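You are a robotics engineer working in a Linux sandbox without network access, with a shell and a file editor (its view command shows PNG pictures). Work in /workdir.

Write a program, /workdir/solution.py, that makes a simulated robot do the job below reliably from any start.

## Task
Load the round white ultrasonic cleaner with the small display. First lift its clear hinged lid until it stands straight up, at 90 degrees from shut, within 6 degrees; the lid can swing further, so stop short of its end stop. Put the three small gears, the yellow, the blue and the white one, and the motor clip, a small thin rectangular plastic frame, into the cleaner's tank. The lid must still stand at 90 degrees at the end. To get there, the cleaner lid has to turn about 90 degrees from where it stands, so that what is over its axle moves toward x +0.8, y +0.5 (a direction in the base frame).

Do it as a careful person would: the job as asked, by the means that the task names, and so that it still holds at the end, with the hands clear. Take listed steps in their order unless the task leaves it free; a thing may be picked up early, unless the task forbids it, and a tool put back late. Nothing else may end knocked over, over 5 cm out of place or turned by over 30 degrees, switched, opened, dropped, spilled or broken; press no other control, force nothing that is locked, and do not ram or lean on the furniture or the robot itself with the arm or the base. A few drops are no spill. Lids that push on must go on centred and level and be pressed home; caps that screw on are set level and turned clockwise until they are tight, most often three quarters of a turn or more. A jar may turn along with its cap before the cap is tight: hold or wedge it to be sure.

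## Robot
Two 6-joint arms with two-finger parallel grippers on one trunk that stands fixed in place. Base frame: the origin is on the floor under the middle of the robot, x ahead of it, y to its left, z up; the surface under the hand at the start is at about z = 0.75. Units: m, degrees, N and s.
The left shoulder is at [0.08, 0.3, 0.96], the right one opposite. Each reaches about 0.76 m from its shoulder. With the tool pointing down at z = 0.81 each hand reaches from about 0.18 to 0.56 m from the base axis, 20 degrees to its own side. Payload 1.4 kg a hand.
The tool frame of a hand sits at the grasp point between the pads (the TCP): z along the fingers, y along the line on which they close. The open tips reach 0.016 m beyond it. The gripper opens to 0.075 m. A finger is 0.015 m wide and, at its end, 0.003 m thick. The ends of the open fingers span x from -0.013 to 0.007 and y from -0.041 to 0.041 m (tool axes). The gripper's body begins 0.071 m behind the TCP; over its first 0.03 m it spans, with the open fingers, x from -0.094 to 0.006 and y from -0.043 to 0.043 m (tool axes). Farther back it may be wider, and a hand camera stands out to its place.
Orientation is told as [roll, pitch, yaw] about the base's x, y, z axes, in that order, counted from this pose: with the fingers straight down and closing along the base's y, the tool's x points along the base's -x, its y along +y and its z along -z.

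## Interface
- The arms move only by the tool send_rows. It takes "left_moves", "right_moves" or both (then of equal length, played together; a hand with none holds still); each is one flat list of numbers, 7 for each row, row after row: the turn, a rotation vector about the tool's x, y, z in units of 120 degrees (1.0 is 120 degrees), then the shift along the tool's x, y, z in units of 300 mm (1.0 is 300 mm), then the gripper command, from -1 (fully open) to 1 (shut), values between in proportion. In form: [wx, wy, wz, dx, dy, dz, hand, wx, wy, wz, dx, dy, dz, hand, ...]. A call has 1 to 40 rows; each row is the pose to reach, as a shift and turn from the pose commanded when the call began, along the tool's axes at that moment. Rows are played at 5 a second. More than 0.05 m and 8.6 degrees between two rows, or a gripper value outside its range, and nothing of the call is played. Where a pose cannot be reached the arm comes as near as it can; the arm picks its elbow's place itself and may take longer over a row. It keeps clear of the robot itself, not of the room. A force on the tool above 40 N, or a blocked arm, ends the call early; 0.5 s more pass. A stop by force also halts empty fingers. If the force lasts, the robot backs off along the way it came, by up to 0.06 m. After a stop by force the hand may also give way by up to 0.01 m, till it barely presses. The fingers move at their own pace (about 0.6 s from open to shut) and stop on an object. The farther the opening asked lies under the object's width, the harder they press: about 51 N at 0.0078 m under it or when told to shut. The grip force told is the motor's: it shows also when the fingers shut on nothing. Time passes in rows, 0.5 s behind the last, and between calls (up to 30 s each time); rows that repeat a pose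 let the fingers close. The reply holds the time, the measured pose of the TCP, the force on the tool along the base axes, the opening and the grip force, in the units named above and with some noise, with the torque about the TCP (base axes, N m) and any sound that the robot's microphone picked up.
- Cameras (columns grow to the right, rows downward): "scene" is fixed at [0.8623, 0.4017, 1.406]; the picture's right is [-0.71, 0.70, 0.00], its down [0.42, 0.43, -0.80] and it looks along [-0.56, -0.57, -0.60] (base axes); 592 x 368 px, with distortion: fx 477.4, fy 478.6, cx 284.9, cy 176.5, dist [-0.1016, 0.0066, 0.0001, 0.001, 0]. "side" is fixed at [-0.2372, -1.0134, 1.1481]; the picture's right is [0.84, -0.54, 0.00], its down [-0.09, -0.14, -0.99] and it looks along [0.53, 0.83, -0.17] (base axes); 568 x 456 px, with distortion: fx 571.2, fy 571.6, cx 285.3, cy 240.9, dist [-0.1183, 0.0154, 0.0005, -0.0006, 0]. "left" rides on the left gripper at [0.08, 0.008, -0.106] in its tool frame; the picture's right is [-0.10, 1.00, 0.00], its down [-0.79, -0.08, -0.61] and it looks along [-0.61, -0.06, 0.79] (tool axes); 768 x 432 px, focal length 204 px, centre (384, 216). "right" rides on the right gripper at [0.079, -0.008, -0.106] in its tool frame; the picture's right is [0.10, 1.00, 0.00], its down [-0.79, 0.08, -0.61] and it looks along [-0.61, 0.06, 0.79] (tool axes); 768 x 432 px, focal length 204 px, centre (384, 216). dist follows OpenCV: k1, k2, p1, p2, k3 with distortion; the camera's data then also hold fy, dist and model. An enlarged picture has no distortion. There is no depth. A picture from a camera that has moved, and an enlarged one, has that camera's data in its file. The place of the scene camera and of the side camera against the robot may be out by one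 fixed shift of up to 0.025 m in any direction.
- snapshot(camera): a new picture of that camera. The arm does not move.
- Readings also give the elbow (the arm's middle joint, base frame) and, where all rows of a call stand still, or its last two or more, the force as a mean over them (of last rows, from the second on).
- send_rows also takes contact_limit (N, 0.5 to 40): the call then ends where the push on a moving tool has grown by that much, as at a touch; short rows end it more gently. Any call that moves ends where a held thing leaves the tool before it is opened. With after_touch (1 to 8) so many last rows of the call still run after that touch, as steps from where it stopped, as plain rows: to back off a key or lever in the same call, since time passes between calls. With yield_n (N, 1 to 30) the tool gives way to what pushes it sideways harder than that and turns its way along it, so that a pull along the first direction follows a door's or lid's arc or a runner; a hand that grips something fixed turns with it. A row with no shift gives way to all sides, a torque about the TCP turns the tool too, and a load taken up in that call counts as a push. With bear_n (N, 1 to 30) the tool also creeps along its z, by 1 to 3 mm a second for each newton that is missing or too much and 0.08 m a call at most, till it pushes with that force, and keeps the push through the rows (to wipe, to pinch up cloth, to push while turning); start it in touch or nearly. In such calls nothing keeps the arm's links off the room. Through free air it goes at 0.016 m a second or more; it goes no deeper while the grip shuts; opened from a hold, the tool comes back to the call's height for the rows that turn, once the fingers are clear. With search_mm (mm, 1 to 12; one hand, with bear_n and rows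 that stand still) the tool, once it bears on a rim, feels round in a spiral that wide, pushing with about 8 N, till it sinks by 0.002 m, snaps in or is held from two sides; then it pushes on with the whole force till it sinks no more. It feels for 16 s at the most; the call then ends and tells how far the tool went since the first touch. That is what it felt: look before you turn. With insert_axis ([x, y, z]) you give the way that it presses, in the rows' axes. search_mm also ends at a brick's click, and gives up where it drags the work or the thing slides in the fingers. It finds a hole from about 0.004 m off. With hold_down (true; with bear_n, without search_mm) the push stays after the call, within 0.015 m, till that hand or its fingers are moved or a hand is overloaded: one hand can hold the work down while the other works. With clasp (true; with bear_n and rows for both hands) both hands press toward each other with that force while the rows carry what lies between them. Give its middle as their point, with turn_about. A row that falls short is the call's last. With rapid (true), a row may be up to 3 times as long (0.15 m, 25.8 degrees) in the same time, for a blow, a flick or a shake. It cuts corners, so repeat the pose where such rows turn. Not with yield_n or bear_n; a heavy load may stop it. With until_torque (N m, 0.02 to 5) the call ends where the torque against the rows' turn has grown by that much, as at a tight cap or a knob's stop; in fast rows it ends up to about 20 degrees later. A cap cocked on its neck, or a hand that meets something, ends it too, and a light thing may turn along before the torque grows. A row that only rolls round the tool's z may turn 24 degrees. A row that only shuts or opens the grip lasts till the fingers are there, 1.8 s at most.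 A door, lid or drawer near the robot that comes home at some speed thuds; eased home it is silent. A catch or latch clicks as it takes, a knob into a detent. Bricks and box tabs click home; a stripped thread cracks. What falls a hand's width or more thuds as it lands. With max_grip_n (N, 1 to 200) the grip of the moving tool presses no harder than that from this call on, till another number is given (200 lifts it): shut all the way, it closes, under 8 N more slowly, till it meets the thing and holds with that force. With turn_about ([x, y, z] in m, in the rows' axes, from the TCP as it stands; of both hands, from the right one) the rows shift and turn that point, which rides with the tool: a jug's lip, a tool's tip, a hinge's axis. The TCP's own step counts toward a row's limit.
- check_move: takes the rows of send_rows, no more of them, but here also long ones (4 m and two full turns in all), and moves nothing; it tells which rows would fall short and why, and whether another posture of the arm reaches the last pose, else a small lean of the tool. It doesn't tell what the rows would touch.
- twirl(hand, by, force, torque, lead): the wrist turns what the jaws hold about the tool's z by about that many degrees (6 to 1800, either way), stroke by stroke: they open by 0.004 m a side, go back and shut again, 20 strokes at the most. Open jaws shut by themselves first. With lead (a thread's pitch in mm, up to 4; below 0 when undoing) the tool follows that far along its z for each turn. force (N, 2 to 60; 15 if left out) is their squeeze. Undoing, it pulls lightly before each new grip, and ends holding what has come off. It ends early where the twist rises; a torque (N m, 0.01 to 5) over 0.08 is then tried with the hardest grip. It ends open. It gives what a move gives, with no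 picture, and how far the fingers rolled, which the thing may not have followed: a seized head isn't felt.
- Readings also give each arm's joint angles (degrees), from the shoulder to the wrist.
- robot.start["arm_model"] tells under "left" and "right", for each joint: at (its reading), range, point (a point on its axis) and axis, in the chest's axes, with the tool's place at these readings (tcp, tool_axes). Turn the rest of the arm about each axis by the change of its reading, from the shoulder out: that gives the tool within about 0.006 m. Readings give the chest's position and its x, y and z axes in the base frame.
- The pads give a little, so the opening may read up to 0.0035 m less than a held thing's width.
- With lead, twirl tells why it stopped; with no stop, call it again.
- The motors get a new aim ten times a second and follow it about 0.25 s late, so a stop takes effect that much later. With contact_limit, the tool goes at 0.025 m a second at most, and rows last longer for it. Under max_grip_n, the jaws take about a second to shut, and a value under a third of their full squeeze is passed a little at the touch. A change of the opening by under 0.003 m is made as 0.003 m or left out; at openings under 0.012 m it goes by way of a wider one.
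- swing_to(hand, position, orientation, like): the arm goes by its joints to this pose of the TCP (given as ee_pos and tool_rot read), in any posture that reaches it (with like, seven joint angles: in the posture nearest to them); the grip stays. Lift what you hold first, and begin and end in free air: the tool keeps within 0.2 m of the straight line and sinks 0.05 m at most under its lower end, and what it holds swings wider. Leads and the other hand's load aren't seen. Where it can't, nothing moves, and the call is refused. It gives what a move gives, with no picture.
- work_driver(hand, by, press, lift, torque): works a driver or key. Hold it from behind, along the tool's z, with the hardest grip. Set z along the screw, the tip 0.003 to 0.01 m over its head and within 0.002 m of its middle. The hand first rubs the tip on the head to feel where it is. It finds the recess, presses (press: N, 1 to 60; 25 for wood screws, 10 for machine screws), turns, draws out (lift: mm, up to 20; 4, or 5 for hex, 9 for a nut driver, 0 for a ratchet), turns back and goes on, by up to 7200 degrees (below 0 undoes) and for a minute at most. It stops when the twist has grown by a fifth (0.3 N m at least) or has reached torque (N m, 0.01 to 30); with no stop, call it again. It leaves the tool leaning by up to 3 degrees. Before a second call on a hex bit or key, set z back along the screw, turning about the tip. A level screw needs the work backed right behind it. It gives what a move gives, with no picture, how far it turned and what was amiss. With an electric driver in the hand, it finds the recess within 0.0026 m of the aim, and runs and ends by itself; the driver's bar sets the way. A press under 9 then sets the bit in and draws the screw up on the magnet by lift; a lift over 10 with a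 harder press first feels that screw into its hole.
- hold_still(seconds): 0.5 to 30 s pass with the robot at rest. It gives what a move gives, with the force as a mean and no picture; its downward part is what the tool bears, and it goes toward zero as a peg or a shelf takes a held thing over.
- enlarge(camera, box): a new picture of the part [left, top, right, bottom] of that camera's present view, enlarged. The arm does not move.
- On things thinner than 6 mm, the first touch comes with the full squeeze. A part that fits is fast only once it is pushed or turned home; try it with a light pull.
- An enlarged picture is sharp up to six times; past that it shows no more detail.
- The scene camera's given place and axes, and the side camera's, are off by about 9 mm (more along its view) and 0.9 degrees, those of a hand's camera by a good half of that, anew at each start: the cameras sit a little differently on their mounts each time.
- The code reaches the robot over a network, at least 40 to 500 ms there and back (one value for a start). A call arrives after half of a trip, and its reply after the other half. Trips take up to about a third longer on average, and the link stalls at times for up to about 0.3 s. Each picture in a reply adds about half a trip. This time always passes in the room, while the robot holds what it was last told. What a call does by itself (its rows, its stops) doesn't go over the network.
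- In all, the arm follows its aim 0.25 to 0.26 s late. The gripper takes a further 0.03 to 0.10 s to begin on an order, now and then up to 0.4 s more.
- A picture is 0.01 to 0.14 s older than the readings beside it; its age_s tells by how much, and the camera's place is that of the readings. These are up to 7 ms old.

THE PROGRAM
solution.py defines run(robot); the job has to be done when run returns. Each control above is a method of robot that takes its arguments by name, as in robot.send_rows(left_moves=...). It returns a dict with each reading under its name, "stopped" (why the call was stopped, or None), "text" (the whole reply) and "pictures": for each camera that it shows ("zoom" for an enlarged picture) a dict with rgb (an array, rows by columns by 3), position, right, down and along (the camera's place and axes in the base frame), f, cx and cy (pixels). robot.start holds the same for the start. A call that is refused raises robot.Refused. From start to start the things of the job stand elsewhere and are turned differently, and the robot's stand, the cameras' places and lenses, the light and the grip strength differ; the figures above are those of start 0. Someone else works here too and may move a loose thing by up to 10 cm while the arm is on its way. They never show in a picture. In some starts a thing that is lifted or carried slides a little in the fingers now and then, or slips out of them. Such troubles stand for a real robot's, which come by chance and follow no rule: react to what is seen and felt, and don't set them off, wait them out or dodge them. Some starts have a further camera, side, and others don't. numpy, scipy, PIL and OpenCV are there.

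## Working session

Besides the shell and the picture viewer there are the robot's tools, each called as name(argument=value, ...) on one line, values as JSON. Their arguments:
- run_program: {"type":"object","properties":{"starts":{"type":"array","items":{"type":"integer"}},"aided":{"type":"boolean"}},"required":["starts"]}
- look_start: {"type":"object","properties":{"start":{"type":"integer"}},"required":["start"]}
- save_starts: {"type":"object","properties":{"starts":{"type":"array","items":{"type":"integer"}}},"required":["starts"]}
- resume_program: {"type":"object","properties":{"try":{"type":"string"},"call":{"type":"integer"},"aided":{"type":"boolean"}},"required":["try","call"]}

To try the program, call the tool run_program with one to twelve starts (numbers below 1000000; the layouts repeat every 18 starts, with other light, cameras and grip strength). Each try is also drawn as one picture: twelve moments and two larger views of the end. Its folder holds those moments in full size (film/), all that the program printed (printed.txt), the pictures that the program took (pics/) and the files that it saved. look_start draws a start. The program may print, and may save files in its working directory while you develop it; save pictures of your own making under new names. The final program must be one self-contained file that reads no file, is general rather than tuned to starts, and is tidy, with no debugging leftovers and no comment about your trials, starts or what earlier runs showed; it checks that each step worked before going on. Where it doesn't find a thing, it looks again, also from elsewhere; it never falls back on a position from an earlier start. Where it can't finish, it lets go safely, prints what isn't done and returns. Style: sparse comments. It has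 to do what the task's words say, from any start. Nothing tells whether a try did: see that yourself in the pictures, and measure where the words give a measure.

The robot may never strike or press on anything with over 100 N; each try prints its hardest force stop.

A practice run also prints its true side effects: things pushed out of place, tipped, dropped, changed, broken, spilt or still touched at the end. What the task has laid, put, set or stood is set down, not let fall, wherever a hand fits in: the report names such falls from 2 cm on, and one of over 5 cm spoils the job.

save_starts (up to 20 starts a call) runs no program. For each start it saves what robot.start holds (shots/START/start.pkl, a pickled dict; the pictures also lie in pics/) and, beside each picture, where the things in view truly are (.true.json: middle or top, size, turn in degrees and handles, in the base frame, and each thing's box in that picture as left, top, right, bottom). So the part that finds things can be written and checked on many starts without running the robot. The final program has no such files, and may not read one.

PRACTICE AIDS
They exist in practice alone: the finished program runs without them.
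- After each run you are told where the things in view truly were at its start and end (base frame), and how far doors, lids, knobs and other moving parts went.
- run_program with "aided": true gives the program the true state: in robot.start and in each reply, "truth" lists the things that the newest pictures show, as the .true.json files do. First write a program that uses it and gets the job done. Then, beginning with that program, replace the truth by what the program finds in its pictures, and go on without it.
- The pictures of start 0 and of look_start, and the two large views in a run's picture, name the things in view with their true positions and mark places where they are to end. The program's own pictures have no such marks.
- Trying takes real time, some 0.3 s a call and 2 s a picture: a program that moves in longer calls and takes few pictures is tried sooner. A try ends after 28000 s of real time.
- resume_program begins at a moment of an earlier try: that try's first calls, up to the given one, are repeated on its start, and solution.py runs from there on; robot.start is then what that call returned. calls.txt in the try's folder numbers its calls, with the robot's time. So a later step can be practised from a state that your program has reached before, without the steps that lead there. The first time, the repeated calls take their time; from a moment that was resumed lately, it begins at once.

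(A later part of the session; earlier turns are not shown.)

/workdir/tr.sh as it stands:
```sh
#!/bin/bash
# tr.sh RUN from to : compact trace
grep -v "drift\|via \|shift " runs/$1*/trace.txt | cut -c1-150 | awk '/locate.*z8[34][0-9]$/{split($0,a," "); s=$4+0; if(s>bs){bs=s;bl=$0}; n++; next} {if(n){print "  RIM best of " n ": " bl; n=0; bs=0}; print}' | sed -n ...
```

run_program(starts=[138,131,126,128,129,130,132,134,135,139,142,143])

```text
start 138: the simulator could not run this start; take another

start 131: the simulator could not run this start; take another

start 126: the program ran to its end; ended at 381 s after 126 calls; force stops 0; side effects: none; picture: runs/022_start126/film.png
truly, at the start (base frame, m): cleaner lid middle [0.499, 0.027, 0.845], turned to -0.0 degrees (shut 0.0, open 105.0); spur gear middle [0.462, -0.197, 0.753], turned -39.0 degrees; ultrasonic cleaner middle [0.486, 0.019, 0.796], turned -57.0 degrees; spur gear middle [0.513, -0.211, 0.753], turned 167.0 degrees; spur gear middle [0.603, -0.221, 0.753], turned 25.0 degrees; motor clip middle [0.301, -0.156, 0.753], turned -137.0 degrees; sponge middle [0.407, -0.315, 0.762]; running chassis front left wheel middle [0.515, -0.327, 0.79], turned to 0.0 degrees (shut 0.0, open 360.0); running chassis middle [0.562, -0.357, 0.791], turned 25.0 degrees; running chassis front right wheel middle [0.569, -0.302, 0.79], turned to 0.0 degrees (shut 0.0, open 360.0); running chassis drive gear middle [0.573, -0.377, 0.791], turned to 0.0 degrees (shut 0.0, open 360.0); pit stand middle [0.562, -0.357, 0.765], turned 25.0 degrees; running chassis rear left wheel middle [0.555, -0.412, 0.79], turned to 0.0 degrees (shut 0.0, open 360.0); running chassis rear right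 wheel middle [0.609, -0.387, 0.79], turned to 0.0 degrees (shut 0.0, open 360.0); cleaner start button middle [0.444, -0.037, 0.784], slid to -0.0 (shut 0.0, open 0.002); ultrasonic cleaner cord middle [0.566, 0.089, 0.777]
truly, at the end (base frame, m): cleaner lid middle [0.555, 0.064, 0.916], turned to 90.2 degrees (shut 0.0, open 105.0); spur gear middle [0.512, 0.039, 0.791], turned 54.0 degrees; ultrasonic cleaner middle [0.486, 0.02, 0.795], turned -58.0 degrees; spur gear middle [0.522, 0.031, 0.793], turned -86.0 degrees; spur gear middle [0.509, 0.062, 0.791], turned 121.0 degrees; motor clip middle [0.516, 0.035, 0.79], turned 30.0 degrees; sponge middle [0.407, -0.315, 0.762]; running chassis front left wheel middle [0.515, -0.327, 0.79], turned to 0.0 degrees (shut 0.0, open 360.0); running chassis middle [0.562, -0.357, 0.791], turned 25.0 degrees; running chassis front right wheel middle [0.569, -0.302, 0.79], turned to 0.0 degrees (shut 0.0, open 360.0); pit stand middle [0.562, -0.357, 0.765], turned 25.0 degrees; running chassis drive gear middle [0.573, -0.377, 0.791], turned to 0.0 degrees (shut 0.0, open 360.0); running chassis rear left wheel middle [0.555, -0.412, 0.79], turned to 0.0 degrees (shut 0.0, open 360.0); running chassis rear right wheel middle [0.609, -0.387, 0.79], turned to 0.0 degrees (shut 0.0, open 360.0); cleaner start button middle [0.443, -0.036, 0.784], slid to -0.0 (shut 0.0, open 0.002); ultrasonic cleaner cord middle [0.566, 0.089, 0.777]
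truly, parts that move: cleaner lid turns from 0 (shut) to 105 (open) degrees: -0 at the start, -0 to 90.2 on the way, 90.2 at the end; running chassis front left wheel turns from 0 (shut) to 360 (open) degrees: 0 at the start, 0 to 0 on the way, 0 at the end; running chassis front right wheel turns from 0 (shut) to 360 (open) degrees: 0 at the start, 0 to 0 on the way, 0 at the end; running chassis drive gear turns from 0 (shut) to 360 (open) degrees: 0 at the start, 0 to 0 on the way, 0 at the end; running chassis rear left wheel turns from 0 (shut) to 360 (open) degrees: 0 at the start, 0 to 0 on the way, 0 at the end; running chassis rear right wheel turns from 0 (shut) to 360 (open) degrees: 0 at the start, 0 to 0 on the way, 0 at the end; cleaner start button slides from 0 (shut) to 2 (open) mm: -0 at the start, -0 to -0 on the way, -0 at the end; car power switch slides from 0 (shut) to 8 (open) mm: 0 at the start, 0 to 0 on the way, 0 at the end
clock 381 cpu 181 pics 45 mb 420 ['KIN right 90.0', 'LID 89.5 true None', 'LID 89.5 true None']

start 128: the program ran to its end; ended at 535 s after 160 calls; force stops 0; side effects: none; picture: runs/022_start128/film.png
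truly, at the start (base frame, m): cleaner lid middle [0.482, 0.053, 0.842], turned to -0.0 degrees (shut 0.0, open 105.0); spur gear middle [0.549, -0.083, 0.753], turned 107.0 degrees; ultrasonic cleaner middle [0.465, 0.054, 0.794], turned -93.0 degrees; spur gear middle [0.551, -0.254, 0.753], turned -43.0 degrees; spur gear middle [0.45, -0.127, 0.753], turned -55.0 degrees; motor clip middle [0.292, -0.169, 0.753], turned 18.0 degrees; running chassis front left wheel middle [0.48, -0.292, 0.79], turned to 0.0 degrees (shut 0.0, open 360.0); sponge middle [0.371, -0.279, 0.762]; running chassis middle [0.527, -0.321, 0.791], turned 25.0 degrees; running chassis front right wheel middle [0.534, -0.267, 0.79], turned to 0.0 degrees (shut 0.0, open 360.0); running chassis rear left wheel middle [0.52, -0.377, 0.79], turned to 0.0 degrees (shut 0.0, open 360.0); running chassis drive gear middle [0.537, -0.342, 0.791], turned to 0.0 degrees (shut 0.0, open 360.0); pit stand middle [0.527, -0.322, 0.765], turned 25.0 degrees; running chassis rear right wheel middle [0.574, -0.352, 0.79], turned to 0.0 degrees (shut 0.0, open 360.0); ultrasonic cleaner plug middle [0.583, 0.159, 0.793], turned -45.0 degrees; ultrasonic cleaner cord middle [0.557, 0.097, 0.775]
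truly, at the end (base frame, m): cleaner lid middle [0.553, 0.049, 0.91], turned to 90.6 degrees (shut 0.0, open 105.0); spur gear middle [0.498, 0.051, 0.787], turned 161.0 degrees; ultrasonic cleaner middle [0.464, 0.054, 0.794], turned -93.0 degrees; spur gear middle [0.511, 0.04, 0.787], turned 100.0 degrees; spur gear middle [0.498, 0.072, 0.787], turned 1.0 degrees; motor clip middle [0.496, 0.064, 0.788], turned -10.0 degrees; sponge middle [0.371, -0.279, 0.762]; running chassis front left wheel middle [0.484, -0.291, 0.79], turned to 73.0 degrees (shut 0.0, open 360.0); running chassis middle [0.528, -0.324, 0.791], turned 20.0 degrees; running chassis rear left wheel middle [0.516, -0.379, 0.79], turned to 73.0 degrees (shut 0.0, open 360.0); running chassis drive gear middle [0.537, -0.346, 0.791], turned to 145.9 degrees (shut 0.0, open 360.0); running chassis front right wheel middle [0.54, -0.271, 0.79], turned to 73.0 degrees (shut 0.0, open 360.0); pit stand middle [0.527, -0.322, 0.765], turned 25.0 degrees; running chassis rear right wheel middle [0.572, -0.359, 0.79], turned to 73.0 degrees (shut 0.0, open 360.0); ultrasonic cleaner plug middle [0.583, 0.159, 0.793], turned -45.0 degrees; ultrasonic cleaner cord middle [0.557, 0.096, 0.775]
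truly, parts that move: cleaner lid turns from 0 (shut) to 105 (open) degrees: -0 at the start, -0 to 90.6 on the way, 90.6 at the end; running chassis front left wheel turns from 0 (shut) to 360 (open) degrees: 0 at the start, 0 to 75.6 on the way, 73 at the end; running chassis front right wheel turns from 0 (shut) to 360 (open) degrees: 0 at the start, 0 to 75.6 on the way, 73 at the end; running chassis rear left wheel turns from 0 (shut) to 360 (open) degrees: 0 at the start, 0 to 75.6 on the way, 73 at the end; running chassis drive gear turns from 0 (shut) to 360 (open) degrees: 0 at the start, 0 to 151.2 on the way, 145.9 at the end; running chassis rear right wheel turns from 0 (shut) to 360 (open) degrees: 0 at the start, 0 to 75.6 on the way, 73 at the end; car power switch slides from 0 (shut) to 8 (open) mm: 0 at the start, 0 to 0 on the way, 0 at the end; running chassis pinion gear turns from 0 (shut) to 360 (open) degrees: 0 at the start, 0 to 19.1 on the way, 19.1 at the end
clock 535 cpu 240 pics 60 mb 470 ['KIN right 90.1', 'LID 90.0 true None', ' row 6 (right hand): held thing left too', 'LID 90.0 true None', 'LID 90.0 true None']

start 129: the simulator could not run this start; take another

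start 130: the simulator could not run this start; take another

start 132: the program ran to its end; ended at 526 s after 165 calls; force stops 0; side effects: none; picture: runs/022_start132/film.png
truly, at the start (base frame, m): cleaner lid middle [0.474, 0.031, 0.842], turned to -0.0 degrees (shut 0.0, open 105.0); spur gear middle [0.542, -0.12, 0.753], turned 37.0 degrees; ultrasonic cleaner middle [0.457, 0.033, 0.794], turned -97.0 degrees; spur gear middle [0.563, -0.257, 0.753], turned 64.0 degrees; spur gear middle [0.487, -0.196, 0.753], turned 14.0 degrees; motor clip middle [0.361, -0.141, 0.753], turned 12.0 degrees; running chassis front left wheel middle [0.48, -0.292, 0.79], turned to 0.0 degrees (shut 0.0, open 360.0); sponge middle [0.371, -0.279, 0.762]; running chassis middle [0.527, -0.321, 0.791], turned 25.0 degrees; running chassis front right wheel middle [0.534, -0.267, 0.79], turned to 0.0 degrees (shut 0.0, open 360.0); running chassis pinion gear middle [0.53, -0.355, 0.79], turned to 0.0 degrees (shut 0.0, open 360.0); running chassis rear left wheel middle [0.52, -0.377, 0.79], turned to 0.0 degrees (shut 0.0, open 360.0); running chassis drive gear middle [0.537, -0.342, 0.791], turned to 0.0 degrees (shut 0.0, open 360.0); pit stand middle [0.527, -0.322, 0.765], turned 25.0 degrees; running chassis rear right wheel middle [0.574, -0.352, 0.79], turned to 0.0 degrees (shut 0.0, open 360.0); ultrasonic cleaner plug middle [0.583, 0.159, 0.793], turned -45.0 degrees
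truly, at the end (base frame, m): cleaner lid middle [0.546, 0.023, 0.91], turned to 91.9 degrees (shut 0.0, open 105.0); spur gear middle [0.489, 0.026, 0.787], turned 97.0 degrees; ultrasonic cleaner middle [0.457, 0.033, 0.794], turned -96.0 degrees; spur gear middle [0.492, 0.058, 0.787], turned 130.0 degrees; spur gear middle [0.5, 0.043, 0.787], turned 81.0 degrees; motor clip middle [0.491, 0.03, 0.79], turned -7.0 degrees; sponge middle [0.371, -0.279, 0.762]; running chassis front left wheel middle [0.48, -0.292, 0.79], turned to 0.0 degrees (shut 0.0, open 360.0); running chassis left steering knuckle middle [0.485, -0.289, 0.79], turned to -0.0 degrees (shut -20.0, open 20.0); car power switch middle [0.502, -0.314, 0.8], slid to 0.0 (shut 0.0, open 0.008); running chassis middle [0.527, -0.321, 0.791], turned 25.0 degrees; running chassis front right wheel middle [0.534, -0.267, 0.79], turned to 0.0 degrees (shut 0.0, open 360.0); running chassis rear left wheel middle [0.52, -0.377, 0.79], turned to 0.0 degrees (shut 0.0, open 360.0); running chassis drive gear middle [0.537, -0.342, 0.791], turned to 0.0 degrees (shut 0.0, open 360.0); pit stand middle [0.527, -0.322, 0.765], turned 25.0 degrees; running chassis rear right wheel middle [0.574, -0.352, 0.79], turned to 0.0 degrees (shut 0.0, open 360.0)
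truly, parts that move: cleaner lid turns from 0 (shut) to 105 (open) degrees: -0 at the start, -0 to 91.9 on the way, 91.9 at the end; running chassis front left wheel turns from 0 (shut) to 360 (open) degrees: 0 at the start, 0 to 0 on the way, 0 at the end; running chassis front right wheel turns from 0 (shut) to 360 (open) degrees: 0 at the start, 0 to 0 on the way, 0 at the end; running chassis pinion gear turns from 0 (shut) to 360 (open) degrees: 0 at the start, 0 to 0 on the way, 0 at the end; running chassis rear left wheel turns from 0 (shut) to 360 (open) degrees: 0 at the start, 0 to 0 on the way, 0 at the end; running chassis drive gear turns from 0 (shut) to 360 (open) degrees: 0 at the start, 0 to 0 on the way, 0 at the end; running chassis rear right wheel turns from 0 (shut) to 360 (open) degrees: 0 at the start, 0 to 0 on the way, 0 at the end; car power switch slides from 0 (shut) to 8 (open) mm: 0 at the start, 0 to 0 on the way, 0 at the end
clock 526 cpu 220 pics 54 mb 453 ['KIN right 91.1', 'LID 91.0 true None', ' row 5 (right hand): held thing left too', ' row 8 (right hand): held thing left too', 'LID 91.0 true None']

start 134: the program ran to its end; ended at 472 s after 156 calls; force stops 0; side effects: spur gear was dropped, not set down; spur gear was let fall 6 cm into its place; picture: runs/022_start134/film.png
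truly, at the start (base frame, m): cleaner lid middle [0.451, 0.02, 0.842], turned to -0.0 degrees (shut 0.0, open 105.0); spur gear middle [0.424, -0.185, 0.753], turned 42.0 degrees; ultrasonic cleaner middle [0.443, 0.004, 0.794], turned -30.0 degrees; spur gear middle [0.471, -0.24, 0.753], turned -34.0 degrees; spur gear middle [0.566, -0.301, 0.753], turned 165.0 degrees; motor clip middle [0.389, -0.231, 0.753], turned -91.0 degrees; running chassis front left wheel middle [0.445, -0.327, 0.79], turned to 0.0 degrees (shut 0.0, open 360.0); car power switch middle [0.467, -0.35, 0.8], slid to 0.0 (shut 0.0, open 0.008); sponge middle [0.336, -0.315, 0.762]; running chassis front right wheel middle [0.499, -0.302, 0.79], turned to 0.0 degrees (shut 0.0, open 360.0); running chassis middle [0.491, -0.357, 0.791], turned 25.0 degrees; running chassis drive gear middle [0.502, -0.377, 0.791], turned to 0.0 degrees (shut 0.0, open 360.0); pit stand middle [0.491, -0.357, 0.765], turned 25.0 degrees; running chassis rear left wheel middle [0.484, -0.412, 0.79], turned to 0.0 degrees (shut 0.0, open 360.0); running chassis rear right wheel middle [0.538, -0.387, 0.79], turned to 0.0 degrees (shut 0.0, open 360.0); ultrasonic cleaner plug middle [0.548, 0.124, 0.793], turned -45.0 degrees
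truly, at the end (base frame, m): cleaner lid middle [0.486, 0.081, 0.91], turned to 89.8 degrees (shut 0.0, open 105.0); spur gear middle [0.459, 0.037, 0.787], turned 4.0 degrees; ultrasonic cleaner middle [0.442, 0.004, 0.794], turned -29.0 degrees; spur gear middle [0.472, 0.02, 0.787], turned -53.0 degrees; spur gear middle [0.459, 0.01, 0.789], turned -40.0 degrees; motor clip middle [0.457, 0.043, 0.787], turned -112.0 degrees; running chassis front left wheel middle [0.445, -0.327, 0.79], turned to 0.0 degrees (shut 0.0, open 360.0); sponge middle [0.336, -0.315, 0.762]; running chassis front right wheel middle [0.499, -0.302, 0.79], turned to 0.0 degrees (shut 0.0, open 360.0); running chassis middle [0.491, -0.357, 0.791], turned 25.0 degrees; running chassis drive gear middle [0.502, -0.377, 0.791], turned to 0.0 degrees (shut 0.0, open 360.0); running chassis pinion gear middle [0.495, -0.39, 0.79], turned to 0.0 degrees (shut 0.0, open 360.0); pit stand middle [0.491, -0.357, 0.765], turned 25.0 degrees; running chassis rear left wheel middle [0.484, -0.412, 0.79], turned to 0.0 degrees (shut 0.0, open 360.0); running chassis rear right wheel middle [0.538, -0.387, 0.79], turned to 0.0 degrees (shut 0.0, open 360.0); ultrasonic cleaner plug middle [0.548, 0.124, 0.793], turned -45.0 degrees
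truly, parts that move: cleaner lid turns from 0 (shut) to 105 (open) degrees: -0 at the start, -0 to 89.8 on the way, 89.8 at the end; running chassis front left wheel turns from 0 (shut) to 360 (open) degrees: 0 at the start, 0 to 0 on the way, 0 at the end; car power switch slides from 0 (shut) to 8 (open) mm: 0 at the start, 0 to 0 on the way, 0 at the end; running chassis front right wheel turns from 0 (shut) to 360 (open) degrees: 0 at the start, 0 to 0 on the way, 0 at the end; running chassis drive gear turns from 0 (shut) to 360 (open) degrees: 0 at the start, 0 to 0 on the way, 0 at the end; running chassis rear left wheel turns from 0 (shut) to 360 (open) degrees: 0 at the start, 0 to 0 on the way, 0 at the end; running chassis rear right wheel turns from 0 (shut) to 360 (open) degrees: 0 at the start, 0 to 0 on the way, 0 at the end; running chassis pinion gear turns from 0 (shut) to 360 (open) degrees: 0 at the start, 0 to 0 on the way, 0 at the end
Not done: setting the white gear down (it slipped from the fingers into the tank)
clock 472 cpu 213 pics 57 mb 461 ['KIN right 89.9', 'LID 88.5 true None', 'white gear has been moved pick<load<fetc', ' row 9 (right hand): held thing left too', 'LID 89.0 true None', 'LID 89.0 true None']

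start 135: the program ran to its end; ended at 423 s after 134 calls; force stops 0; side effects: none; picture: runs/022_start135/film.png
truly, at the start (base frame, m): cleaner lid middle [0.455, -0.009, 0.842], turned to -0.0 degrees (shut 0.0, open 105.0); spur gear middle [0.574, -0.144, 0.753], turned 173.0 degrees; ultrasonic cleaner middle [0.444, -0.023, 0.794], turned -37.0 degrees; spur gear middle [0.34, -0.206, 0.753], turned -24.0 degrees; spur gear middle [0.556, -0.202, 0.753], turned 109.0 degrees; motor clip middle [0.368, -0.161, 0.753], turned -15.0 degrees; running chassis front left wheel middle [0.48, -0.292, 0.79], turned to 0.0 degrees (shut 0.0, open 360.0); sponge middle [0.371, -0.279, 0.762]; running chassis middle [0.527, -0.321, 0.791], turned 25.0 degrees; running chassis front right wheel middle [0.534, -0.267, 0.79], turned to 0.0 degrees (shut 0.0, open 360.0); running chassis pinion gear middle [0.53, -0.355, 0.79], turned to 0.0 degrees (shut 0.0, open 360.0); running chassis rear left wheel middle [0.52, -0.377, 0.79], turned to 0.0 degrees (shut 0.0, open 360.0); running chassis drive gear middle [0.537, -0.342, 0.791], turned to 0.0 degrees (shut 0.0, open 360.0); pit stand middle [0.527, -0.322, 0.765], turned 25.0 degrees; running chassis rear right wheel middle [0.574, -0.352, 0.79], turned to 0.0 degrees (shut 0.0, open 360.0); cleaner start button middle [0.423, -0.091, 0.786], slid to -0.0 (shut 0.0, open 0.002)
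truly, at the end (base frame, m): cleaner lid middle [0.497, 0.046, 0.91], turned to 89.5 degrees (shut 0.0, open 105.0); spur gear middle [0.456, 0.014, 0.787], turned 150.0 degrees; ultrasonic cleaner middle [0.444, -0.023, 0.794], turned -37.0 degrees; spur gear middle [0.47, 0.002, 0.787], turned 58.0 degrees; spur gear middle [0.486, -0.003, 0.787], turned 73.0 degrees; motor clip middle [0.467, 0.007, 0.791], turned -110.0 degrees; running chassis front left wheel middle [0.48, -0.292, 0.79], turned to 0.0 degrees (shut 0.0, open 360.0); sponge middle [0.371, -0.279, 0.762]; running chassis middle [0.527, -0.321, 0.791], turned 25.0 degrees; running chassis front right wheel middle [0.534, -0.267, 0.79], turned to 0.0 degrees (shut 0.0, open 360.0); running chassis rear left wheel middle [0.52, -0.377, 0.79], turned to 0.0 degrees (shut 0.0, open 360.0); running chassis drive gear middle [0.537, -0.342, 0.791], turned to 0.0 degrees (shut 0.0, open 360.0); pit stand middle [0.527, -0.322, 0.765], turned 25.0 degrees; running chassis rear right wheel middle [0.574, -0.352, 0.79], turned to 0.0 degrees (shut 0.0, open 360.0); cleaner start button middle [0.423, -0.091, 0.786], slid to -0.0 (shut 0.0, open 0.002); ultrasonic cleaner plug middle [0.583, 0.159, 0.793], turned -45.0 degrees
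truly, parts that move: cleaner lid turns from 0 (shut) to 105 (open) degrees: -0 at the start, -0 to 89.5 on the way, 89.5 at the end; running chassis front left wheel turns from 0 (shut) to 360 (open) degrees: 0 at the start, 0 to 0 on the way, 0 at the end; running chassis front right wheel turns from 0 (shut) to 360 (open) degrees: 0 at the start, 0 to 0 on the way, 0 at the end; running chassis pinion gear turns from 0 (shut) to 360 (open) degrees: 0 at the start, 0 to 0 on the way, 0 at the end; running chassis rear left wheel turns from 0 (shut) to 360 (open) degrees: 0 at the start, 0 to 0 on the way, 0 at the end; running chassis drive gear turns from 0 (shut) to 360 (open) degrees: 0 at the start, 0 to 0 on the way, 0 at the end; running chassis rear right wheel turns from 0 (shut) to 360 (open) degrees: 0 at the start, 0 to 0 on the way, 0 at the end; cleaner start button slides from 0 (shut) to 2 (open) mm: -0 at the start, -0 to -0 on the way, -0 at the end
clock 423 cpu 182 pics 48 mb 432 ['KIN right 89.4', 'LID 88.5 true None', 'blue gear has been moved pick<load<fetch', 'LID 88.5 true None']

start 139: the program ran to its end; ended at 632 s after 201 calls; force stops 0; side effects: none; picture: runs/022_start139/film.png
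truly, at the start (base frame, m): cleaner lid middle [0.459, 0.068, 0.842], turned to -0.0 degrees (shut 0.0, open 105.0); spur gear middle [0.544, -0.107, 0.753], turned -70.0 degrees; ultrasonic cleaner middle [0.449, 0.054, 0.794], turned -36.0 degrees; spur gear middle [0.359, -0.124, 0.753], turned 22.0 degrees; spur gear middle [0.593, -0.211, 0.753], turned -114.0 degrees; motor clip middle [0.311, -0.232, 0.753], turned 152.0 degrees; running chassis front left wheel middle [0.48, -0.292, 0.79], turned to 0.0 degrees (shut 0.0, open 360.0); sponge middle [0.371, -0.279, 0.762]; car power switch middle [0.502, -0.314, 0.8], slid to 0.0 (shut 0.0, open 0.008); running chassis middle [0.527, -0.321, 0.791], turned 25.0 degrees; running chassis front right wheel middle [0.534, -0.267, 0.79], turned to 0.0 degrees (shut 0.0, open 360.0); running chassis pinion gear middle [0.53, -0.355, 0.79], turned to 0.0 degrees (shut 0.0, open 360.0); running chassis rear left wheel middle [0.52, -0.377, 0.79], turned to 0.0 degrees (shut 0.0, open 360.0); running chassis drive gear middle [0.537, -0.342, 0.791], turned to 0.0 degrees (shut 0.0, open 360.0); pit stand middle [0.527, -0.322, 0.765], turned 25.0 degrees; running chassis rear right wheel middle [0.574, -0.352, 0.79], turned to 0.0 degrees (shut 0.0, open 360.0)
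truly, at the end (base frame, m): cleaner lid middle [0.501, 0.126, 0.91], turned to 90.5 degrees (shut 0.0, open 105.0); spur gear middle [0.466, 0.088, 0.788], turned 8.0 degrees; ultrasonic cleaner middle [0.449, 0.054, 0.794], turned -36.0 degrees; spur gear middle [0.457, 0.054, 0.787], turned 119.0 degrees; spur gear middle [0.486, 0.087, 0.787], turned -101.0 degrees; motor clip middle [0.476, 0.083, 0.789], turned 60.0 degrees; sponge middle [0.371, -0.279, 0.762]; running chassis front left wheel middle [0.48, -0.292, 0.79], turned to 0.0 degrees (shut 0.0, open 360.0); car power switch middle [0.502, -0.314, 0.8], slid to 0.0 (shut 0.0, open 0.008); running chassis middle [0.527, -0.321, 0.791], turned 25.0 degrees; running chassis front right wheel middle [0.534, -0.267, 0.79], turned to 0.0 degrees (shut 0.0, open 360.0); running chassis pinion gear middle [0.53, -0.355, 0.79], turned to 0.0 degrees (shut 0.0, open 360.0); running chassis rear left wheel middle [0.52, -0.377, 0.79], turned to 0.0 degrees (shut 0.0, open 360.0); running chassis drive gear middle [0.537, -0.342, 0.791], turned to 0.0 degrees (shut 0.0, open 360.0); pit stand middle [0.527, -0.322, 0.765], turned 25.0 degrees; running chassis rear right wheel middle [0.574, -0.352, 0.79], turned to 0.0 degrees (shut 0.0, open 360.0)
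truly, parts that move: cleaner lid turns from 0 (shut) to 105 (open) degrees: -0 at the start, -0 to 90.5 on the way, 90.5 at the end; running chassis front left wheel turns from 0 (shut) to 360 (open) degrees: 0 at the start, 0 to 0 on the way, 0 at the end; car power switch slides from 0 (shut) to 8 (open) mm: 0 at the start, 0 to 0 on the way, 0 at the end; running chassis front right wheel turns from 0 (shut) to 360 (open) degrees: 0 at the start, 0 to 0 on the way, 0 at the end; running chassis pinion gear turns from 0 (shut) to 360 (open) degrees: 0 at the start, 0 to 0 on the way, 0 at the end; running chassis rear left wheel turns from 0 (shut) to 360 (open) degrees: 0 at the start, 0 to 0 on the way, 0 at the end; running chassis drive gear turns from 0 (shut) to 360 (open) degrees: 0 at the start, 0 to 0 on the way, 0 at the end; running chassis rear right wheel turns from 0 (shut) to 360 (open) degrees: 0 at the start, 0 to 0 on the way, 0 at the end
clock 632 cpu 266 pics 75 mb 571 ['KIN right 89.6', 'LID 89.5 true None', 'fingers missed yellow gear pick<load<fet', ' row 26 (right hand): held thing left to', 'yellow gear has been moved pick<load<fet', 'fingers missed white gear pick<load<fetc', 'LID 89.5 true None']

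start 142: the program ran to its end; ended at 486 s after 143 calls; force stops 0; side effects: none; picture: runs/022_start142/film.png
truly, at the start (base frame, m): cleaner lid middle [0.476, 0.029, 0.842], turned to -0.0 degrees (shut 0.0, open 105.0); spur gear middle [0.544, -0.214, 0.753], turned -16.0 degrees; ultrasonic cleaner middle [0.468, 0.013, 0.794], turned -27.0 degrees; spur gear middle [0.529, -0.102, 0.753], turned -51.0 degrees; spur gear middle [0.711, -0.193, 0.753], turned -71.0 degrees; motor clip middle [0.349, -0.237, 0.753], turned 14.0 degrees; sponge middle [0.407, -0.315, 0.762]; running chassis front left wheel middle [0.515, -0.327, 0.79], turned to 0.0 degrees (shut 0.0, open 360.0); car power switch middle [0.538, -0.35, 0.8], slid to 0.0 (shut 0.0, open 0.008); running chassis middle [0.562, -0.357, 0.791], turned 25.0 degrees; running chassis front right wheel middle [0.569, -0.302, 0.79], turned to 0.0 degrees (shut 0.0, open 360.0); running chassis drive gear middle [0.573, -0.377, 0.791], turned to 0.0 degrees (shut 0.0, open 360.0); pit stand middle [0.562, -0.357, 0.765], turned 25.0 degrees; running chassis rear left wheel middle [0.555, -0.412, 0.79], turned to 0.0 degrees (shut 0.0, open 360.0); running chassis rear right wheel middle [0.609, -0.387, 0.79], turned to 0.0 degrees (shut 0.0, open 360.0); ultrasonic cleaner cord middle [0.551, 0.103, 0.779]
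truly, at the end (base frame, m): cleaner lid middle [0.509, 0.091, 0.91], turned to 89.9 degrees (shut 0.0, open 105.0); spur gear middle [0.486, 0.032, 0.787], turned -37.0 degrees; ultrasonic cleaner middle [0.468, 0.013, 0.794], turned -28.0 degrees; spur gear middle [0.473, 0.058, 0.787], turned -95.0 degrees; spur gear middle [0.508, 0.037, 0.787], turned -88.0 degrees; motor clip middle [0.492, 0.05, 0.789], turned 75.0 degrees; sponge middle [0.407, -0.315, 0.762]; running chassis front left wheel middle [0.515, -0.327, 0.79], turned to 0.0 degrees (shut 0.0, open 360.0); car power switch middle [0.538, -0.35, 0.8], slid to 0.0 (shut 0.0, open 0.008); running chassis middle [0.562, -0.357, 0.791], turned 25.0 degrees; running chassis front right wheel middle [0.569, -0.302, 0.79], turned to 0.0 degrees (shut 0.0, open 360.0); running chassis drive gear middle [0.573, -0.377, 0.791], turned to 0.0 degrees (shut 0.0, open 360.0); pit stand middle [0.562, -0.357, 0.765], turned 25.0 degrees; running chassis rear left wheel middle [0.555, -0.412, 0.79], turned to 0.0 degrees (shut 0.0, open 360.0); running chassis rear right wheel middle [0.609, -0.387, 0.79], turned to 0.0 degrees (shut 0.0, open 360.0); ultrasonic cleaner cord middle [0.551, 0.103, 0.779]
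truly, parts that move: cleaner lid turns from 0 (shut) to 105 (open) degrees: -0 at the start, -0 to 89.9 on the way, 89.9 at the end; running chassis front left wheel turns from 0 (shut) to 360 (open) degrees: 0 at the start, 0 to 0 on the way, 0 at the end; car power switch slides from 0 (shut) to 8 (open) mm: 0 at the start, 0 to 0 on the way, 0 at the end; running chassis front right wheel turns from 0 (shut) to 360 (open) degrees: 0 at the start, 0 to 0 on the way, 0 at the end; running chassis drive gear turns from 0 (shut) to 360 (open) degrees: 0 at the start, 0 to 0 on the way, 0 at the end; running chassis rear left wheel turns from 0 (shut) to 360 (open) degrees: 0 at the start, 0 to 0 on the way, 0 at the end; running chassis rear right wheel turns from 0 (shut) to 360 (open) degrees: 0 at the start, 0 to 0 on the way, 0 at the end; running chassis pinion gear turns from 0 (shut) to 360 (open) degrees: 0 at the start, 0 to 0 on the way, 0 at the end
clock 486 cpu 193 pics 51 mb 438 ['KIN right 89.7', 'LID 89.0 true None', 'yellow gear has been moved pick<load<fet', 'LID 89.0 true None']

start 143: the program ran to its end; ended at 414 s after 128 calls; force stops 0; side effects: none; picture: runs/022_start143/film.png
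truly, at the start (base frame, m): cleaner lid middle [0.456, -0.019, 0.842], turned to -0.0 degrees (shut 0.0, open 105.0); spur gear middle [0.652, -0.246, 0.753], turned -48.0 degrees; ultrasonic cleaner middle [0.444, -0.032, 0.794], turned -42.0 degrees; spur gear middle [0.57, -0.099, 0.753], turned -86.0 degrees; spur gear middle [0.525, -0.179, 0.753], turned -80.0 degrees; motor clip middle [0.392, -0.207, 0.753], turned 45.0 degrees; sponge middle [0.407, -0.315, 0.762]; running chassis front left wheel middle [0.515, -0.327, 0.79], turned to 0.0 degrees (shut 0.0, open 360.0); car power switch middle [0.538, -0.35, 0.8], slid to 0.0 (shut 0.0, open 0.008); running chassis middle [0.562, -0.357, 0.791], turned 25.0 degrees; running chassis front right wheel middle [0.569, -0.302, 0.79], turned to 0.0 degrees (shut 0.0, open 360.0); running chassis pinion gear middle [0.565, -0.39, 0.79], turned to 0.0 degrees (shut 0.0, open 360.0); running chassis drive gear middle [0.573, -0.377, 0.791], turned to 0.0 degrees (shut 0.0, open 360.0); pit stand middle [0.562, -0.357, 0.765], turned 25.0 degrees; running chassis rear left wheel middle [0.555, -0.412, 0.79], turned to 0.0 degrees (shut 0.0, open 360.0); cleaner start button middle [0.417, -0.097, 0.786], slid to -0.0 (shut 0.0, open 0.002)
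truly, at the end (base frame, m): cleaner lid middle [0.504, 0.033, 0.91], turned to 90.4 degrees (shut 0.0, open 105.0); spur gear middle [0.488, -0.011, 0.787], turned -70.0 degrees; ultrasonic cleaner middle [0.444, -0.032, 0.794], turned -42.0 degrees; spur gear middle [0.474, 0.008, 0.787], turned -144.0 degrees; spur gear middle [0.462, -0.004, 0.787], turned 29.0 degrees; motor clip middle [0.47, 0.003, 0.789], turned -135.0 degrees; sponge middle [0.407, -0.315, 0.762]; running chassis front left wheel middle [0.515, -0.327, 0.79], turned to 0.0 degrees (shut 0.0, open 360.0); car power switch middle [0.538, -0.35, 0.8], slid to 0.0 (shut 0.0, open 0.008); running chassis middle [0.562, -0.357, 0.791], turned 25.0 degrees; running chassis front right wheel middle [0.569, -0.302, 0.79], turned to 0.0 degrees (shut 0.0, open 360.0); running chassis pinion gear middle [0.565, -0.39, 0.79], turned to 0.0 degrees (shut 0.0, open 360.0); running chassis drive gear middle [0.573, -0.377, 0.791], turned to 0.0 degrees (shut 0.0, open 360.0); pit stand middle [0.562, -0.357, 0.765], turned 25.0 degrees; running chassis rear left wheel middle [0.555, -0.412, 0.79], turned to 0.0 degrees (shut 0.0, open 360.0); cleaner start button middle [0.417, -0.097, 0.786], slid to -0.0 (shut 0.0, open 0.002)
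truly, parts that move: cleaner lid turns from 0 (shut) to 105 (open) degrees: -0 at the start, -0 to 90.4 on the way, 90.4 at the end; running chassis front left wheel turns from 0 (shut) to 360 (open) degrees: 0 at the start, 0 to 0 on the way, 0 at the end; car power switch slides from 0 (shut) to 8 (open) mm: 0 at the start, 0 to 0 on the way, 0 at the end; running chassis front right wheel turns from 0 (shut) to 360 (open) degrees: 0 at the start, 0 to 0 on the way, 0 at the end; running chassis pinion gear turns from 0 (shut) to 360 (open) degrees: 0 at the start, 0 to 0 on the way, 0 at the end; running chassis drive gear turns from 0 (shut) to 360 (open) degrees: 0 at the start, 0 to 0 on the way, 0 at the end; running chassis rear left wheel turns from 0 (shut) to 360 (open) degrees: 0 at the start, 0 to 0 on the way, 0 at the end; cleaner start button slides from 0 (shut) to 2 (open) mm: -0 at the start, -0 to -0 on the way, -0 at the end
clock 414 cpu 176 pics 45 mb 420 ['KIN right 90.1', 'LID 89.5 true None', 'LID 90.0 true None']
```

```bash
cd /workdir; ls runs | grep ^022; ls runs/022_start138 2>/dev/null; free -g | head -2; nproc; ./tr.sh 022_start134 1 200 | sed -n '/white gear has been/,$p' | head -24; echo ------; ./tr.sh 022_start128 12 75; cat an17.py
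```

```text
022_start126
022_start128
022_start129
022_start130
022_start131
022_start132
022_start134
022_start135
022_start138
022_start139
022_start142
022_start143
pics
printed.txt
solution.py
               total        used        free      shared  buff/cache   available
Mem:               3           0           3           0           0           3
2
TROUBLE white gear has been moved pick<load<fetch
   go withdraw<recover<attempt miss [0.5 0.9 3.9] F [0.0, -0.4, -2.6] w33.4 t241
  locate#35 white gear 0.22 [ 626.1 -135.6] off [3.5 7. ] links 7 el 59 z750
  locate#35 white gear 0.19 [ 625.6 -136.6] off [5. 3.] links 7 el 59 z750
  locate#37 white gear 0.09 [548.9 -82.7] off [-1.5 -7.5] links 7 el 70 z750
  locate#37 white gear 0.09 [549.7 -78.4] off [ 2.2 -4.3] links 7 el 70 z750
  locate#39 white gear 1.06 [ 584.4 -369.7] off [-1.5 -1.7] links 7 el 75 z750
  plan_grasp right gap 9 open 33 y10 t15 l0
   go pick<load<fetch miss [3.6 1.8 1.7] F [-4.5, 1.2, 0.7] w33.4 t286
  locate#41 white gear 0.26 [ 581.9 -379.5] off [-2.5 -9.7] links 7 el 51 z750
   go close_in<pick<load miss [ 2.5  1.3 -6.5] F [-9.2, 0.7, 3.8] w33.4 t292
   go close_in<pick<load miss [0.2 1.8 3.7] F [3.2, -1.6, -2.4] w33.4 t294
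   go close_in<pick<load miss [ 0.5  0.8 -6.4] F [-2.9, -0.6, 5.0] w33.4 t296
   jaws 0.0 -> 15.5 13.9 N
   go withdraw<pick<load miss [ 0.5 -1.8  3. ] F [-0.8, 0.4, -1.0] w15.5 t304
  plan_placing right gap 6 open 20 y-19 t14 l21
  way [  41.2 -113.    62.9   29.8  -50.3   62.9    0.     0.    15. ]
  STOP stopped in row 9 (right hand): the held thing left the tool; the commanded pose is now the [-0.4, -0.2, -0.2]
TROUBLE  row 9 (right hand): held thing left tool; commanded pose is now measu play<play<send
   jaws 0.0 -> 0.0 31.3 N
   jaws 20.5 -> 20.0 0.0 N
   go withdraw<recover<attempt miss [-0.1  2.2  2.5] F [0.4, -0.7, -3.2] w20.0 t334
   lidview#43 75.5 score 1.4 rival 1.0 [-0.4 -4.1 29.1]
   lidview#44 89.0 score 1.7 rival 0.5 [-0.3  4.6 27.3]
------
   lidview#14 90.0 score 1.5 rival 0.4 [ 0.9  6.2 31.2]
LID 90.0 true None
  locate#16 yellow gear 1.05 [550.2 -84. ] off [ 0.5 -0.3] links 7 el 74 z750
  plan_grasp right gap 8 open 34 y24 t30 l0
   go pick<load<fetch miss [2.9 0.6 1.7] F [-2.0, -1.6, 0.3] w33.9 t119
  locate#18 yellow gear 0.93 [550.5 -84. ] off [0.2 0. ] links 7 el 43 z750
   go close_in<pick<load miss [ 0.2 -0.2 -6.6] F [-6.6, -2.3, 3.7] w33.9 t125
   jaws 0.0 -> 16.4 15.8 N
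   go withdraw<pick<load miss [ 0.7 -0.1  5.3] F [-0.5, -0.2, -3.0] w16.4 t132
  plan_placing right gap 10 open 21 y80 t21 l-13
  way [-37.4 -92.5  63.3 -16.4 -38.8  63.3   0.    0.   15. ]
   entry miss [-2.   1.6 -2.3] [-6.3, -6.7, 0.5]
   go close_in<set_down<load miss [-0.1  2.5 -0.5] F [-1.3, -1.5, 1.9] w16.4 t150
   jaws 21.4 -> 21.5 0.0 N
   go withdraw<set_down<load miss [-0.1  1.6  6. ] F [-1.8, -2.2, -1.4] w21.5 t155
  locate#21 yellow gear 0.56 [499.6  49.7] off [14.7 -2.5] links 7 el 76 z781
  tank#21 let go [13.8 -0.9 11.5] new [-14.9   1.5]
  locate#23 blue gear 0.60 [ 552.6 -254.1] off [ 0.2 -0.7] links 7 el 68 z750
  plan_grasp right gap 4 open 32 y65 t5 l0
  locate#25 blue gear 0.15 [ 557.4 -241.3] off [ 4.8 12.8] links 7 el 37 z750
  plan_grasp right gap 4 open 32 y65 t5 l0
  locate#27 blue gear 0.05 [ 551.6 -243.8] off [-1.  10.3] links 7 el 36 z750
  plan_grasp right gap 4 open 32 y65 t5 l0
   go pick<load<fetch miss [2.5 0.5 1.6] F [-3.6, -1.2, 1.1] w31.6 t205
  locate#29 blue gear 0.50 [ 552.6 -254.8] off [ 0.  -0.7] links 7 el 59 z750
  locate#29 blue gear 0.09 [ 540.6 -234.6] off [-2.  -0.5] links 7 el 55 z750
   go close_in<pick<load miss [ 0.5  1.2 -6.2] F [5.1, -0.3, 5.2] w31.6 t210
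   jaws 0.0 -> 14.0 15.6 N
   go withdraw<pick<load miss [-0.9 -1.2  0. ] F [-2.1, 1.0, 0.1] w14.0 t216
  plan_placing right gap 8 open 19 y77 t30 l-9
  way [ -25.4 -107.6   63.6  -25.3  -48.9   63.6    0.     0.    15. ]
  STOP stopped in row 6 (right hand): the held thing left the tool; the commanded pose is now the [0.4, -0.6, -0.4]
TROUBLE  row 6 (right hand): held thing left tool; commanded pose is now measu play<play<send
   jaws 0.0 -> 0.0 0.1 N
   jaws 19.0 -> 19.1 0.1 N
   go withdraw<recover<attempt miss [-1.5 -0.6  0. ] F [-6.4, -5.4, -0.7] w19.1 t236
   lidview#31 90.0 score 1.6 rival 1.5 [ 0.6  5.7 29. ]
LID 90.0 true None
  locate#33 blue gear 0.05 [511.1  41.2] off [ 26.3 -11. ] links 7 el 82 z781
  locate#35 blue gear 0.14 [508.6  38. ] off [ 23.7 -14.2] links 7 el 67 z781
  tank#35 let go [-20.6 -45.   85.9] new None
  locate#39 blue gear 0.27 [511.1 -80.4] off [-0.2  1.5] links 7 el 76 z750
  locate#39 blue gear 0.27 [511.1 -80.4] off [-0.2 -3.5] links 7 el 74 z750
  plan_grasp right gap 13 open 32 y-16 t10 l0
   go pick<load<fetch miss [ 1.2  0.  -0.2] F [-2.9, 0.7, 1.0] w32.0 t307
  locate#41 blue gear 0.37 [515.4 -81.7] off [ 4.  -4.8] links 7 el 55 z750
  locate#41 blue gear 0.35 [515.1 -81.7] off [ 5.8 -0.8] links 7 el 55 z750
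   go close_in<pick<load miss [ 0.8 -1.1 -6.5] F [3.7, 2.9, 4.8] w32.0 t316
   jaws 0.0 -> 14.4 15.5 N
   go withdraw<pick<load miss [-1.8  2.6  2.8] F [3.3, 0.4, -0.6] w14.4 t323
  plan_placing right gap 7 open 19 y79 t12 l-20
  way [-84.6 -51.1  63.  -45.9 -10.2  63.    0.    0.   15. ]
   entry miss [ 0.2 -1.4 -2.6] [-5.3, -4.7, 0.8]
   go close_in<set_down<load miss [ 0.2  0.2 -1.8] F [0.6, 0.7, 2.4] w14.4 t350
   jaws 19.4 -> 19.5 0.1 N
   go withdraw<set_down<load miss [0.2 0.  3.6] F [-6.5, -5.9, -2.2] w19.5 t355
  locate#44 blue gear 0.18 [513.6  44.2] off [28.7 -8. ] links 7 el 79 z781
  tank#44 let go [ 20.3 -20.5  11.5] new [-30.5   6.2]
  locate#46 white gear 0.88 [ 452.2 -127.4] off [0.5 0. ] links 7 el 68 z750
  plan_grasp right gap 34 open 33 y24 t10 l-0
   go pick<load<fetch miss [ 0.2  0.5 -0.2] F [-0.5, -0.3, 1.4] w32.4 t394
  locate#48 white gear 0.99 [ 452.2 -127.1] off [0.  0.3] links 7 el 55 z750
   go close_in<pick<load miss [ 1.7  0.6 -5.8] F [-1.9, -0.9, 5.0] w32.4 t404
   jaws 0.0 -> 15.2 16.2 N
import sys,glob,pickle,re,numpy as np
from lib import *
np.set_printoptions(precision=0,suppress=True)
st=pickle.load(open('shots/0/start.pkl','rb'))
ch={s:Chain(st['arm_model'][s],np.array(st['chest position']),np.array(st['chest axes'])) for s in('left','right')}
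for d in sorted(glob.glob('runs/01[3-9]_*')+glob.glob('runs/02*')):
    try: L=pickle.load(open(d+'/log.pkl','rb'));T=open(d+'/trace.txt').read().split('\n')
    except Exception as e: continue
    c=L['cleaner'][0]
    for i,l in enumerate(T):
        if 'STOP' in l and 'held thing' in l:
            grip=[x for x in T[:i] if 'jaws 0.0 ->' in x][-1].strip()
            m=[m for m in L.get('moves',[]) if m[9]>=i+1]
            where=''
            if m:
                m=m[0];p=ch[m[0]].frames(m[5])[0];where='%s of %d rows, r %.0f z %.0f'%(m[1],len(m[4]),np.linalg.norm((p-c[:3])[:2])*1000,(p[2]-.75)*1000)
            nxt=[x for x in T[i:i+8] if 'tank#' in x]
            print(d[5:],re.search(r'row \d+',l).group(0),grip,where,'|',nxt[0][-22:] if nxt else '')
```

```bash
cd /workdir && for s in 138 131 129 130; do echo "== $s"; ls -la runs/022_start$s runs/022_start$s/pics | head -12; cat runs/022_start$s/printed.txt | tail -5; done; cat /sys/fs/cgroup/memory.events /sys/fs/cgroup/memory.max 2>/dev/null; python3 an17.py; cat memlog.sh
```

```text
== 138
runs/022_start138:
total 116
drwxr-xr-x  4 agent agent  4096 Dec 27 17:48 .
drwxr-xr-x 78 agent agent  4096 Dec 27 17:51 ..
drwxr-xr-x  2 agent agent  4096 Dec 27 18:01 .link
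drwxr-xr-x  2 agent agent  4096 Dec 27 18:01 pics
-rw-r--r--  1 agent agent     0 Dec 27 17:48 printed.txt
-rw-r--r--  1 agent agent 99704 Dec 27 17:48 solution.py

runs/022_start138/pics:
total 18520
drwxr-xr-x 2 agent agent   4096 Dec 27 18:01 .
== 131
runs/022_start131:
total 116
drwxr-xr-x  4 agent agent  4096 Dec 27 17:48 .
drwxr-xr-x 78 agent agent  4096 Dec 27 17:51 ..
drwxr-xr-x  2 agent agent  4096 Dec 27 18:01 .link
drwxr-xr-x  2 agent agent  4096 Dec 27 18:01 pics
-rw-r--r--  1 agent agent     0 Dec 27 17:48 printed.txt
-rw-r--r--  1 agent agent 99704 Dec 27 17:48 solution.py

runs/022_start131/pics:
total 26276
drwxr-xr-x 2 agent agent   4096 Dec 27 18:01 .
== 129
runs/022_start129:
total 116
drwxr-xr-x  4 agent agent  4096 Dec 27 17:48 .
drwxr-xr-x 78 agent agent  4096 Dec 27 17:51 ..
drwxr-xr-x  2 agent agent  4096 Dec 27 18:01 .link
drwxr-xr-x  2 agent agent  4096 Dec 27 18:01 pics
-rw-r--r--  1 agent agent     0 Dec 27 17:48 printed.txt
-rw-r--r--  1 agent agent 99704 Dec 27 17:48 solution.py

runs/022_start129/pics:
total 19844
drwxr-xr-x 2 agent agent   4096 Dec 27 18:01 .
== 130
runs/022_start130:
total 116
drwxr-xr-x  4 agent agent  4096 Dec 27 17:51 .
drwxr-xr-x 78 agent agent  4096 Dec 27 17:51 ..
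drwxr-xr-x  2 agent agent  4096 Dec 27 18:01 .link
drwxr-xr-x  2 agent agent  4096 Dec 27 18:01 pics
-rw-r--r--  1 agent agent     0 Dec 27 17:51 printed.txt
-rw-r--r--  1 agent agent 99704 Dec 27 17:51 solution.py

runs/022_start130/pics:
total 14108
drwxr-xr-x 2 agent agent   4096 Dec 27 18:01 .
013_start21 row 15 jaws 0.0 -> 14.4 14.8 N  | 
013_start23 row 13 jaws 0.0 -> 14.5 13.9 N  | 
014_start44 row 3 jaws 0.0 -> 15.6 13.0 N send<follow<go of 8 rows, r 340 z 47 | 
014_start46 row 3 jaws 0.0 -> 14.2 15.2 N send<set_jaws<pick of 7 rows, r 323 z 20 | 
014_start46 row 9 jaws 0.0 -> 31.6 13.7 N send<follow<travel of 14 rows, r 66 z 145 |  -63.3 114.9] new None
014_start51 row 7 jaws 0.0 -> 15.5 15.5 N send<follow<go of 7 rows, r 18 z 76 |  46.7] new [23.5 -6.3]
014_start51 row 14 jaws 0.0 -> 31.9 9.7 N send<follow<travel of 25 rows, r 152 z 152 | 
014_start53 row 6 jaws 0.0 -> 15.5 14.1 N send<follow<travel of 14 rows, r 89 z 141 | 111.9] new [35.5 11.3]
017_start57 row 6 jaws 0.0 -> 14.3 13.6 N send<follow<travel of 19 rows, r 160 z 131 | 
017_start68 row 3 jaws 0.0 -> 16.7 8.5 N send<set_jaws<pick of 7 rows, r 258 z 32 | 
017_start71 row 4 jaws 0.0 -> 13.0 10.9 N send<follow<go of 5 rows, r 23 z 55 | 
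019_start76 row 12 jaws 0.0 -> 16.7 12.8 N send<follow<travel of 12 rows, r 21 z 141 | 0.3] new [-38.2   4.3]
019_start76 row 11 jaws 0.0 -> 14.6 8.7 N send<follow<travel of 16 rows, r 79 z 145 | 1 113.2] new [4.7 7.5]
019_start78 row 4 jaws 0.0 -> 5.1 12.5 N send<follow<go of 7 rows, r 10 z 95 | 
019_start83 row 10 jaws 0.0 -> 16.6 14.9 N send<follow<travel of 11 rows, r 19 z 138 |    2.6 110.7] new None
020_start105 row 1 jaws 0.0 -> 13.3 14.2 N send<set_jaws<pick of 7 rows, r 99 z 19 |  -35.2 113. ] new None
020_start91 row 2 jaws 0.0 -> 25.8 4.1 N send<set_jaws<pick of 7 rows, r 269 z 8 | 
020_start91 row 13 jaws 0.0 -> 14.4 13.3 N send<follow<follow of 13 rows, r 110 z 107 |  -94.2  82.7] new None
020_start91 row 3 jaws 0.0 -> 30.4 11.7 N send<follow<follow of 9 rows, r 141 z 31 | 
020_start97 row 7 jaws 0.0 -> 16.6 14.7 N send<follow<follow of 13 rows, r 129 z 130 | 
021_start109 row 10 jaws 0.0 -> 16.6 14.6 N send<follow<follow of 12 rows, r 10 z 71 | 
021_start109 row 5 jaws 0.0 -> 14.4 14.1 N send<follow<follow of 12 rows, r 202 z 112 | 
021_start109 row 10 jaws 0.0 -> 15.4 12.9 N send<follow<follow of 27 rows, r 236 z 125 | 
021_start123 row 8 jaws 0.0 -> 14.2 15.1 N send<follow<follow of 12 rows, r 154 z 121 | 
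022_start128 row 6 jaws 0.0 -> 14.0 15.6 N send<follow<follow of 13 rows, r 48 z 116 | 
022_start132 row 5 jaws 0.0 -> 31.6 7.9 N send<follow<follow of 8 rows, r 126 z 115 | 
022_start132 row 8 jaws 0.0 -> 31.6 15.6 N send<follow<follow of 8 rows, r 163 z 111 | 
022_start134 row 9 jaws 0.0 -> 15.5 13.9 N send<follow<follow of 13 rows, r 15 z 83 | 
022_start139 row 26 jaws 0.0 -> 16.5 13.3 N send<follow<follow of 26 rows, r 98 z 117 |  -90.3  83.7] new None
while true; do echo $(date +%T) $(free -m | awk '/Mem/{print $3}') $(ps -eo rss,pcpu,comm | awk '$3~/python/{printf "%d/%d ", $1/1024,$2}'); sleep 20; done
```

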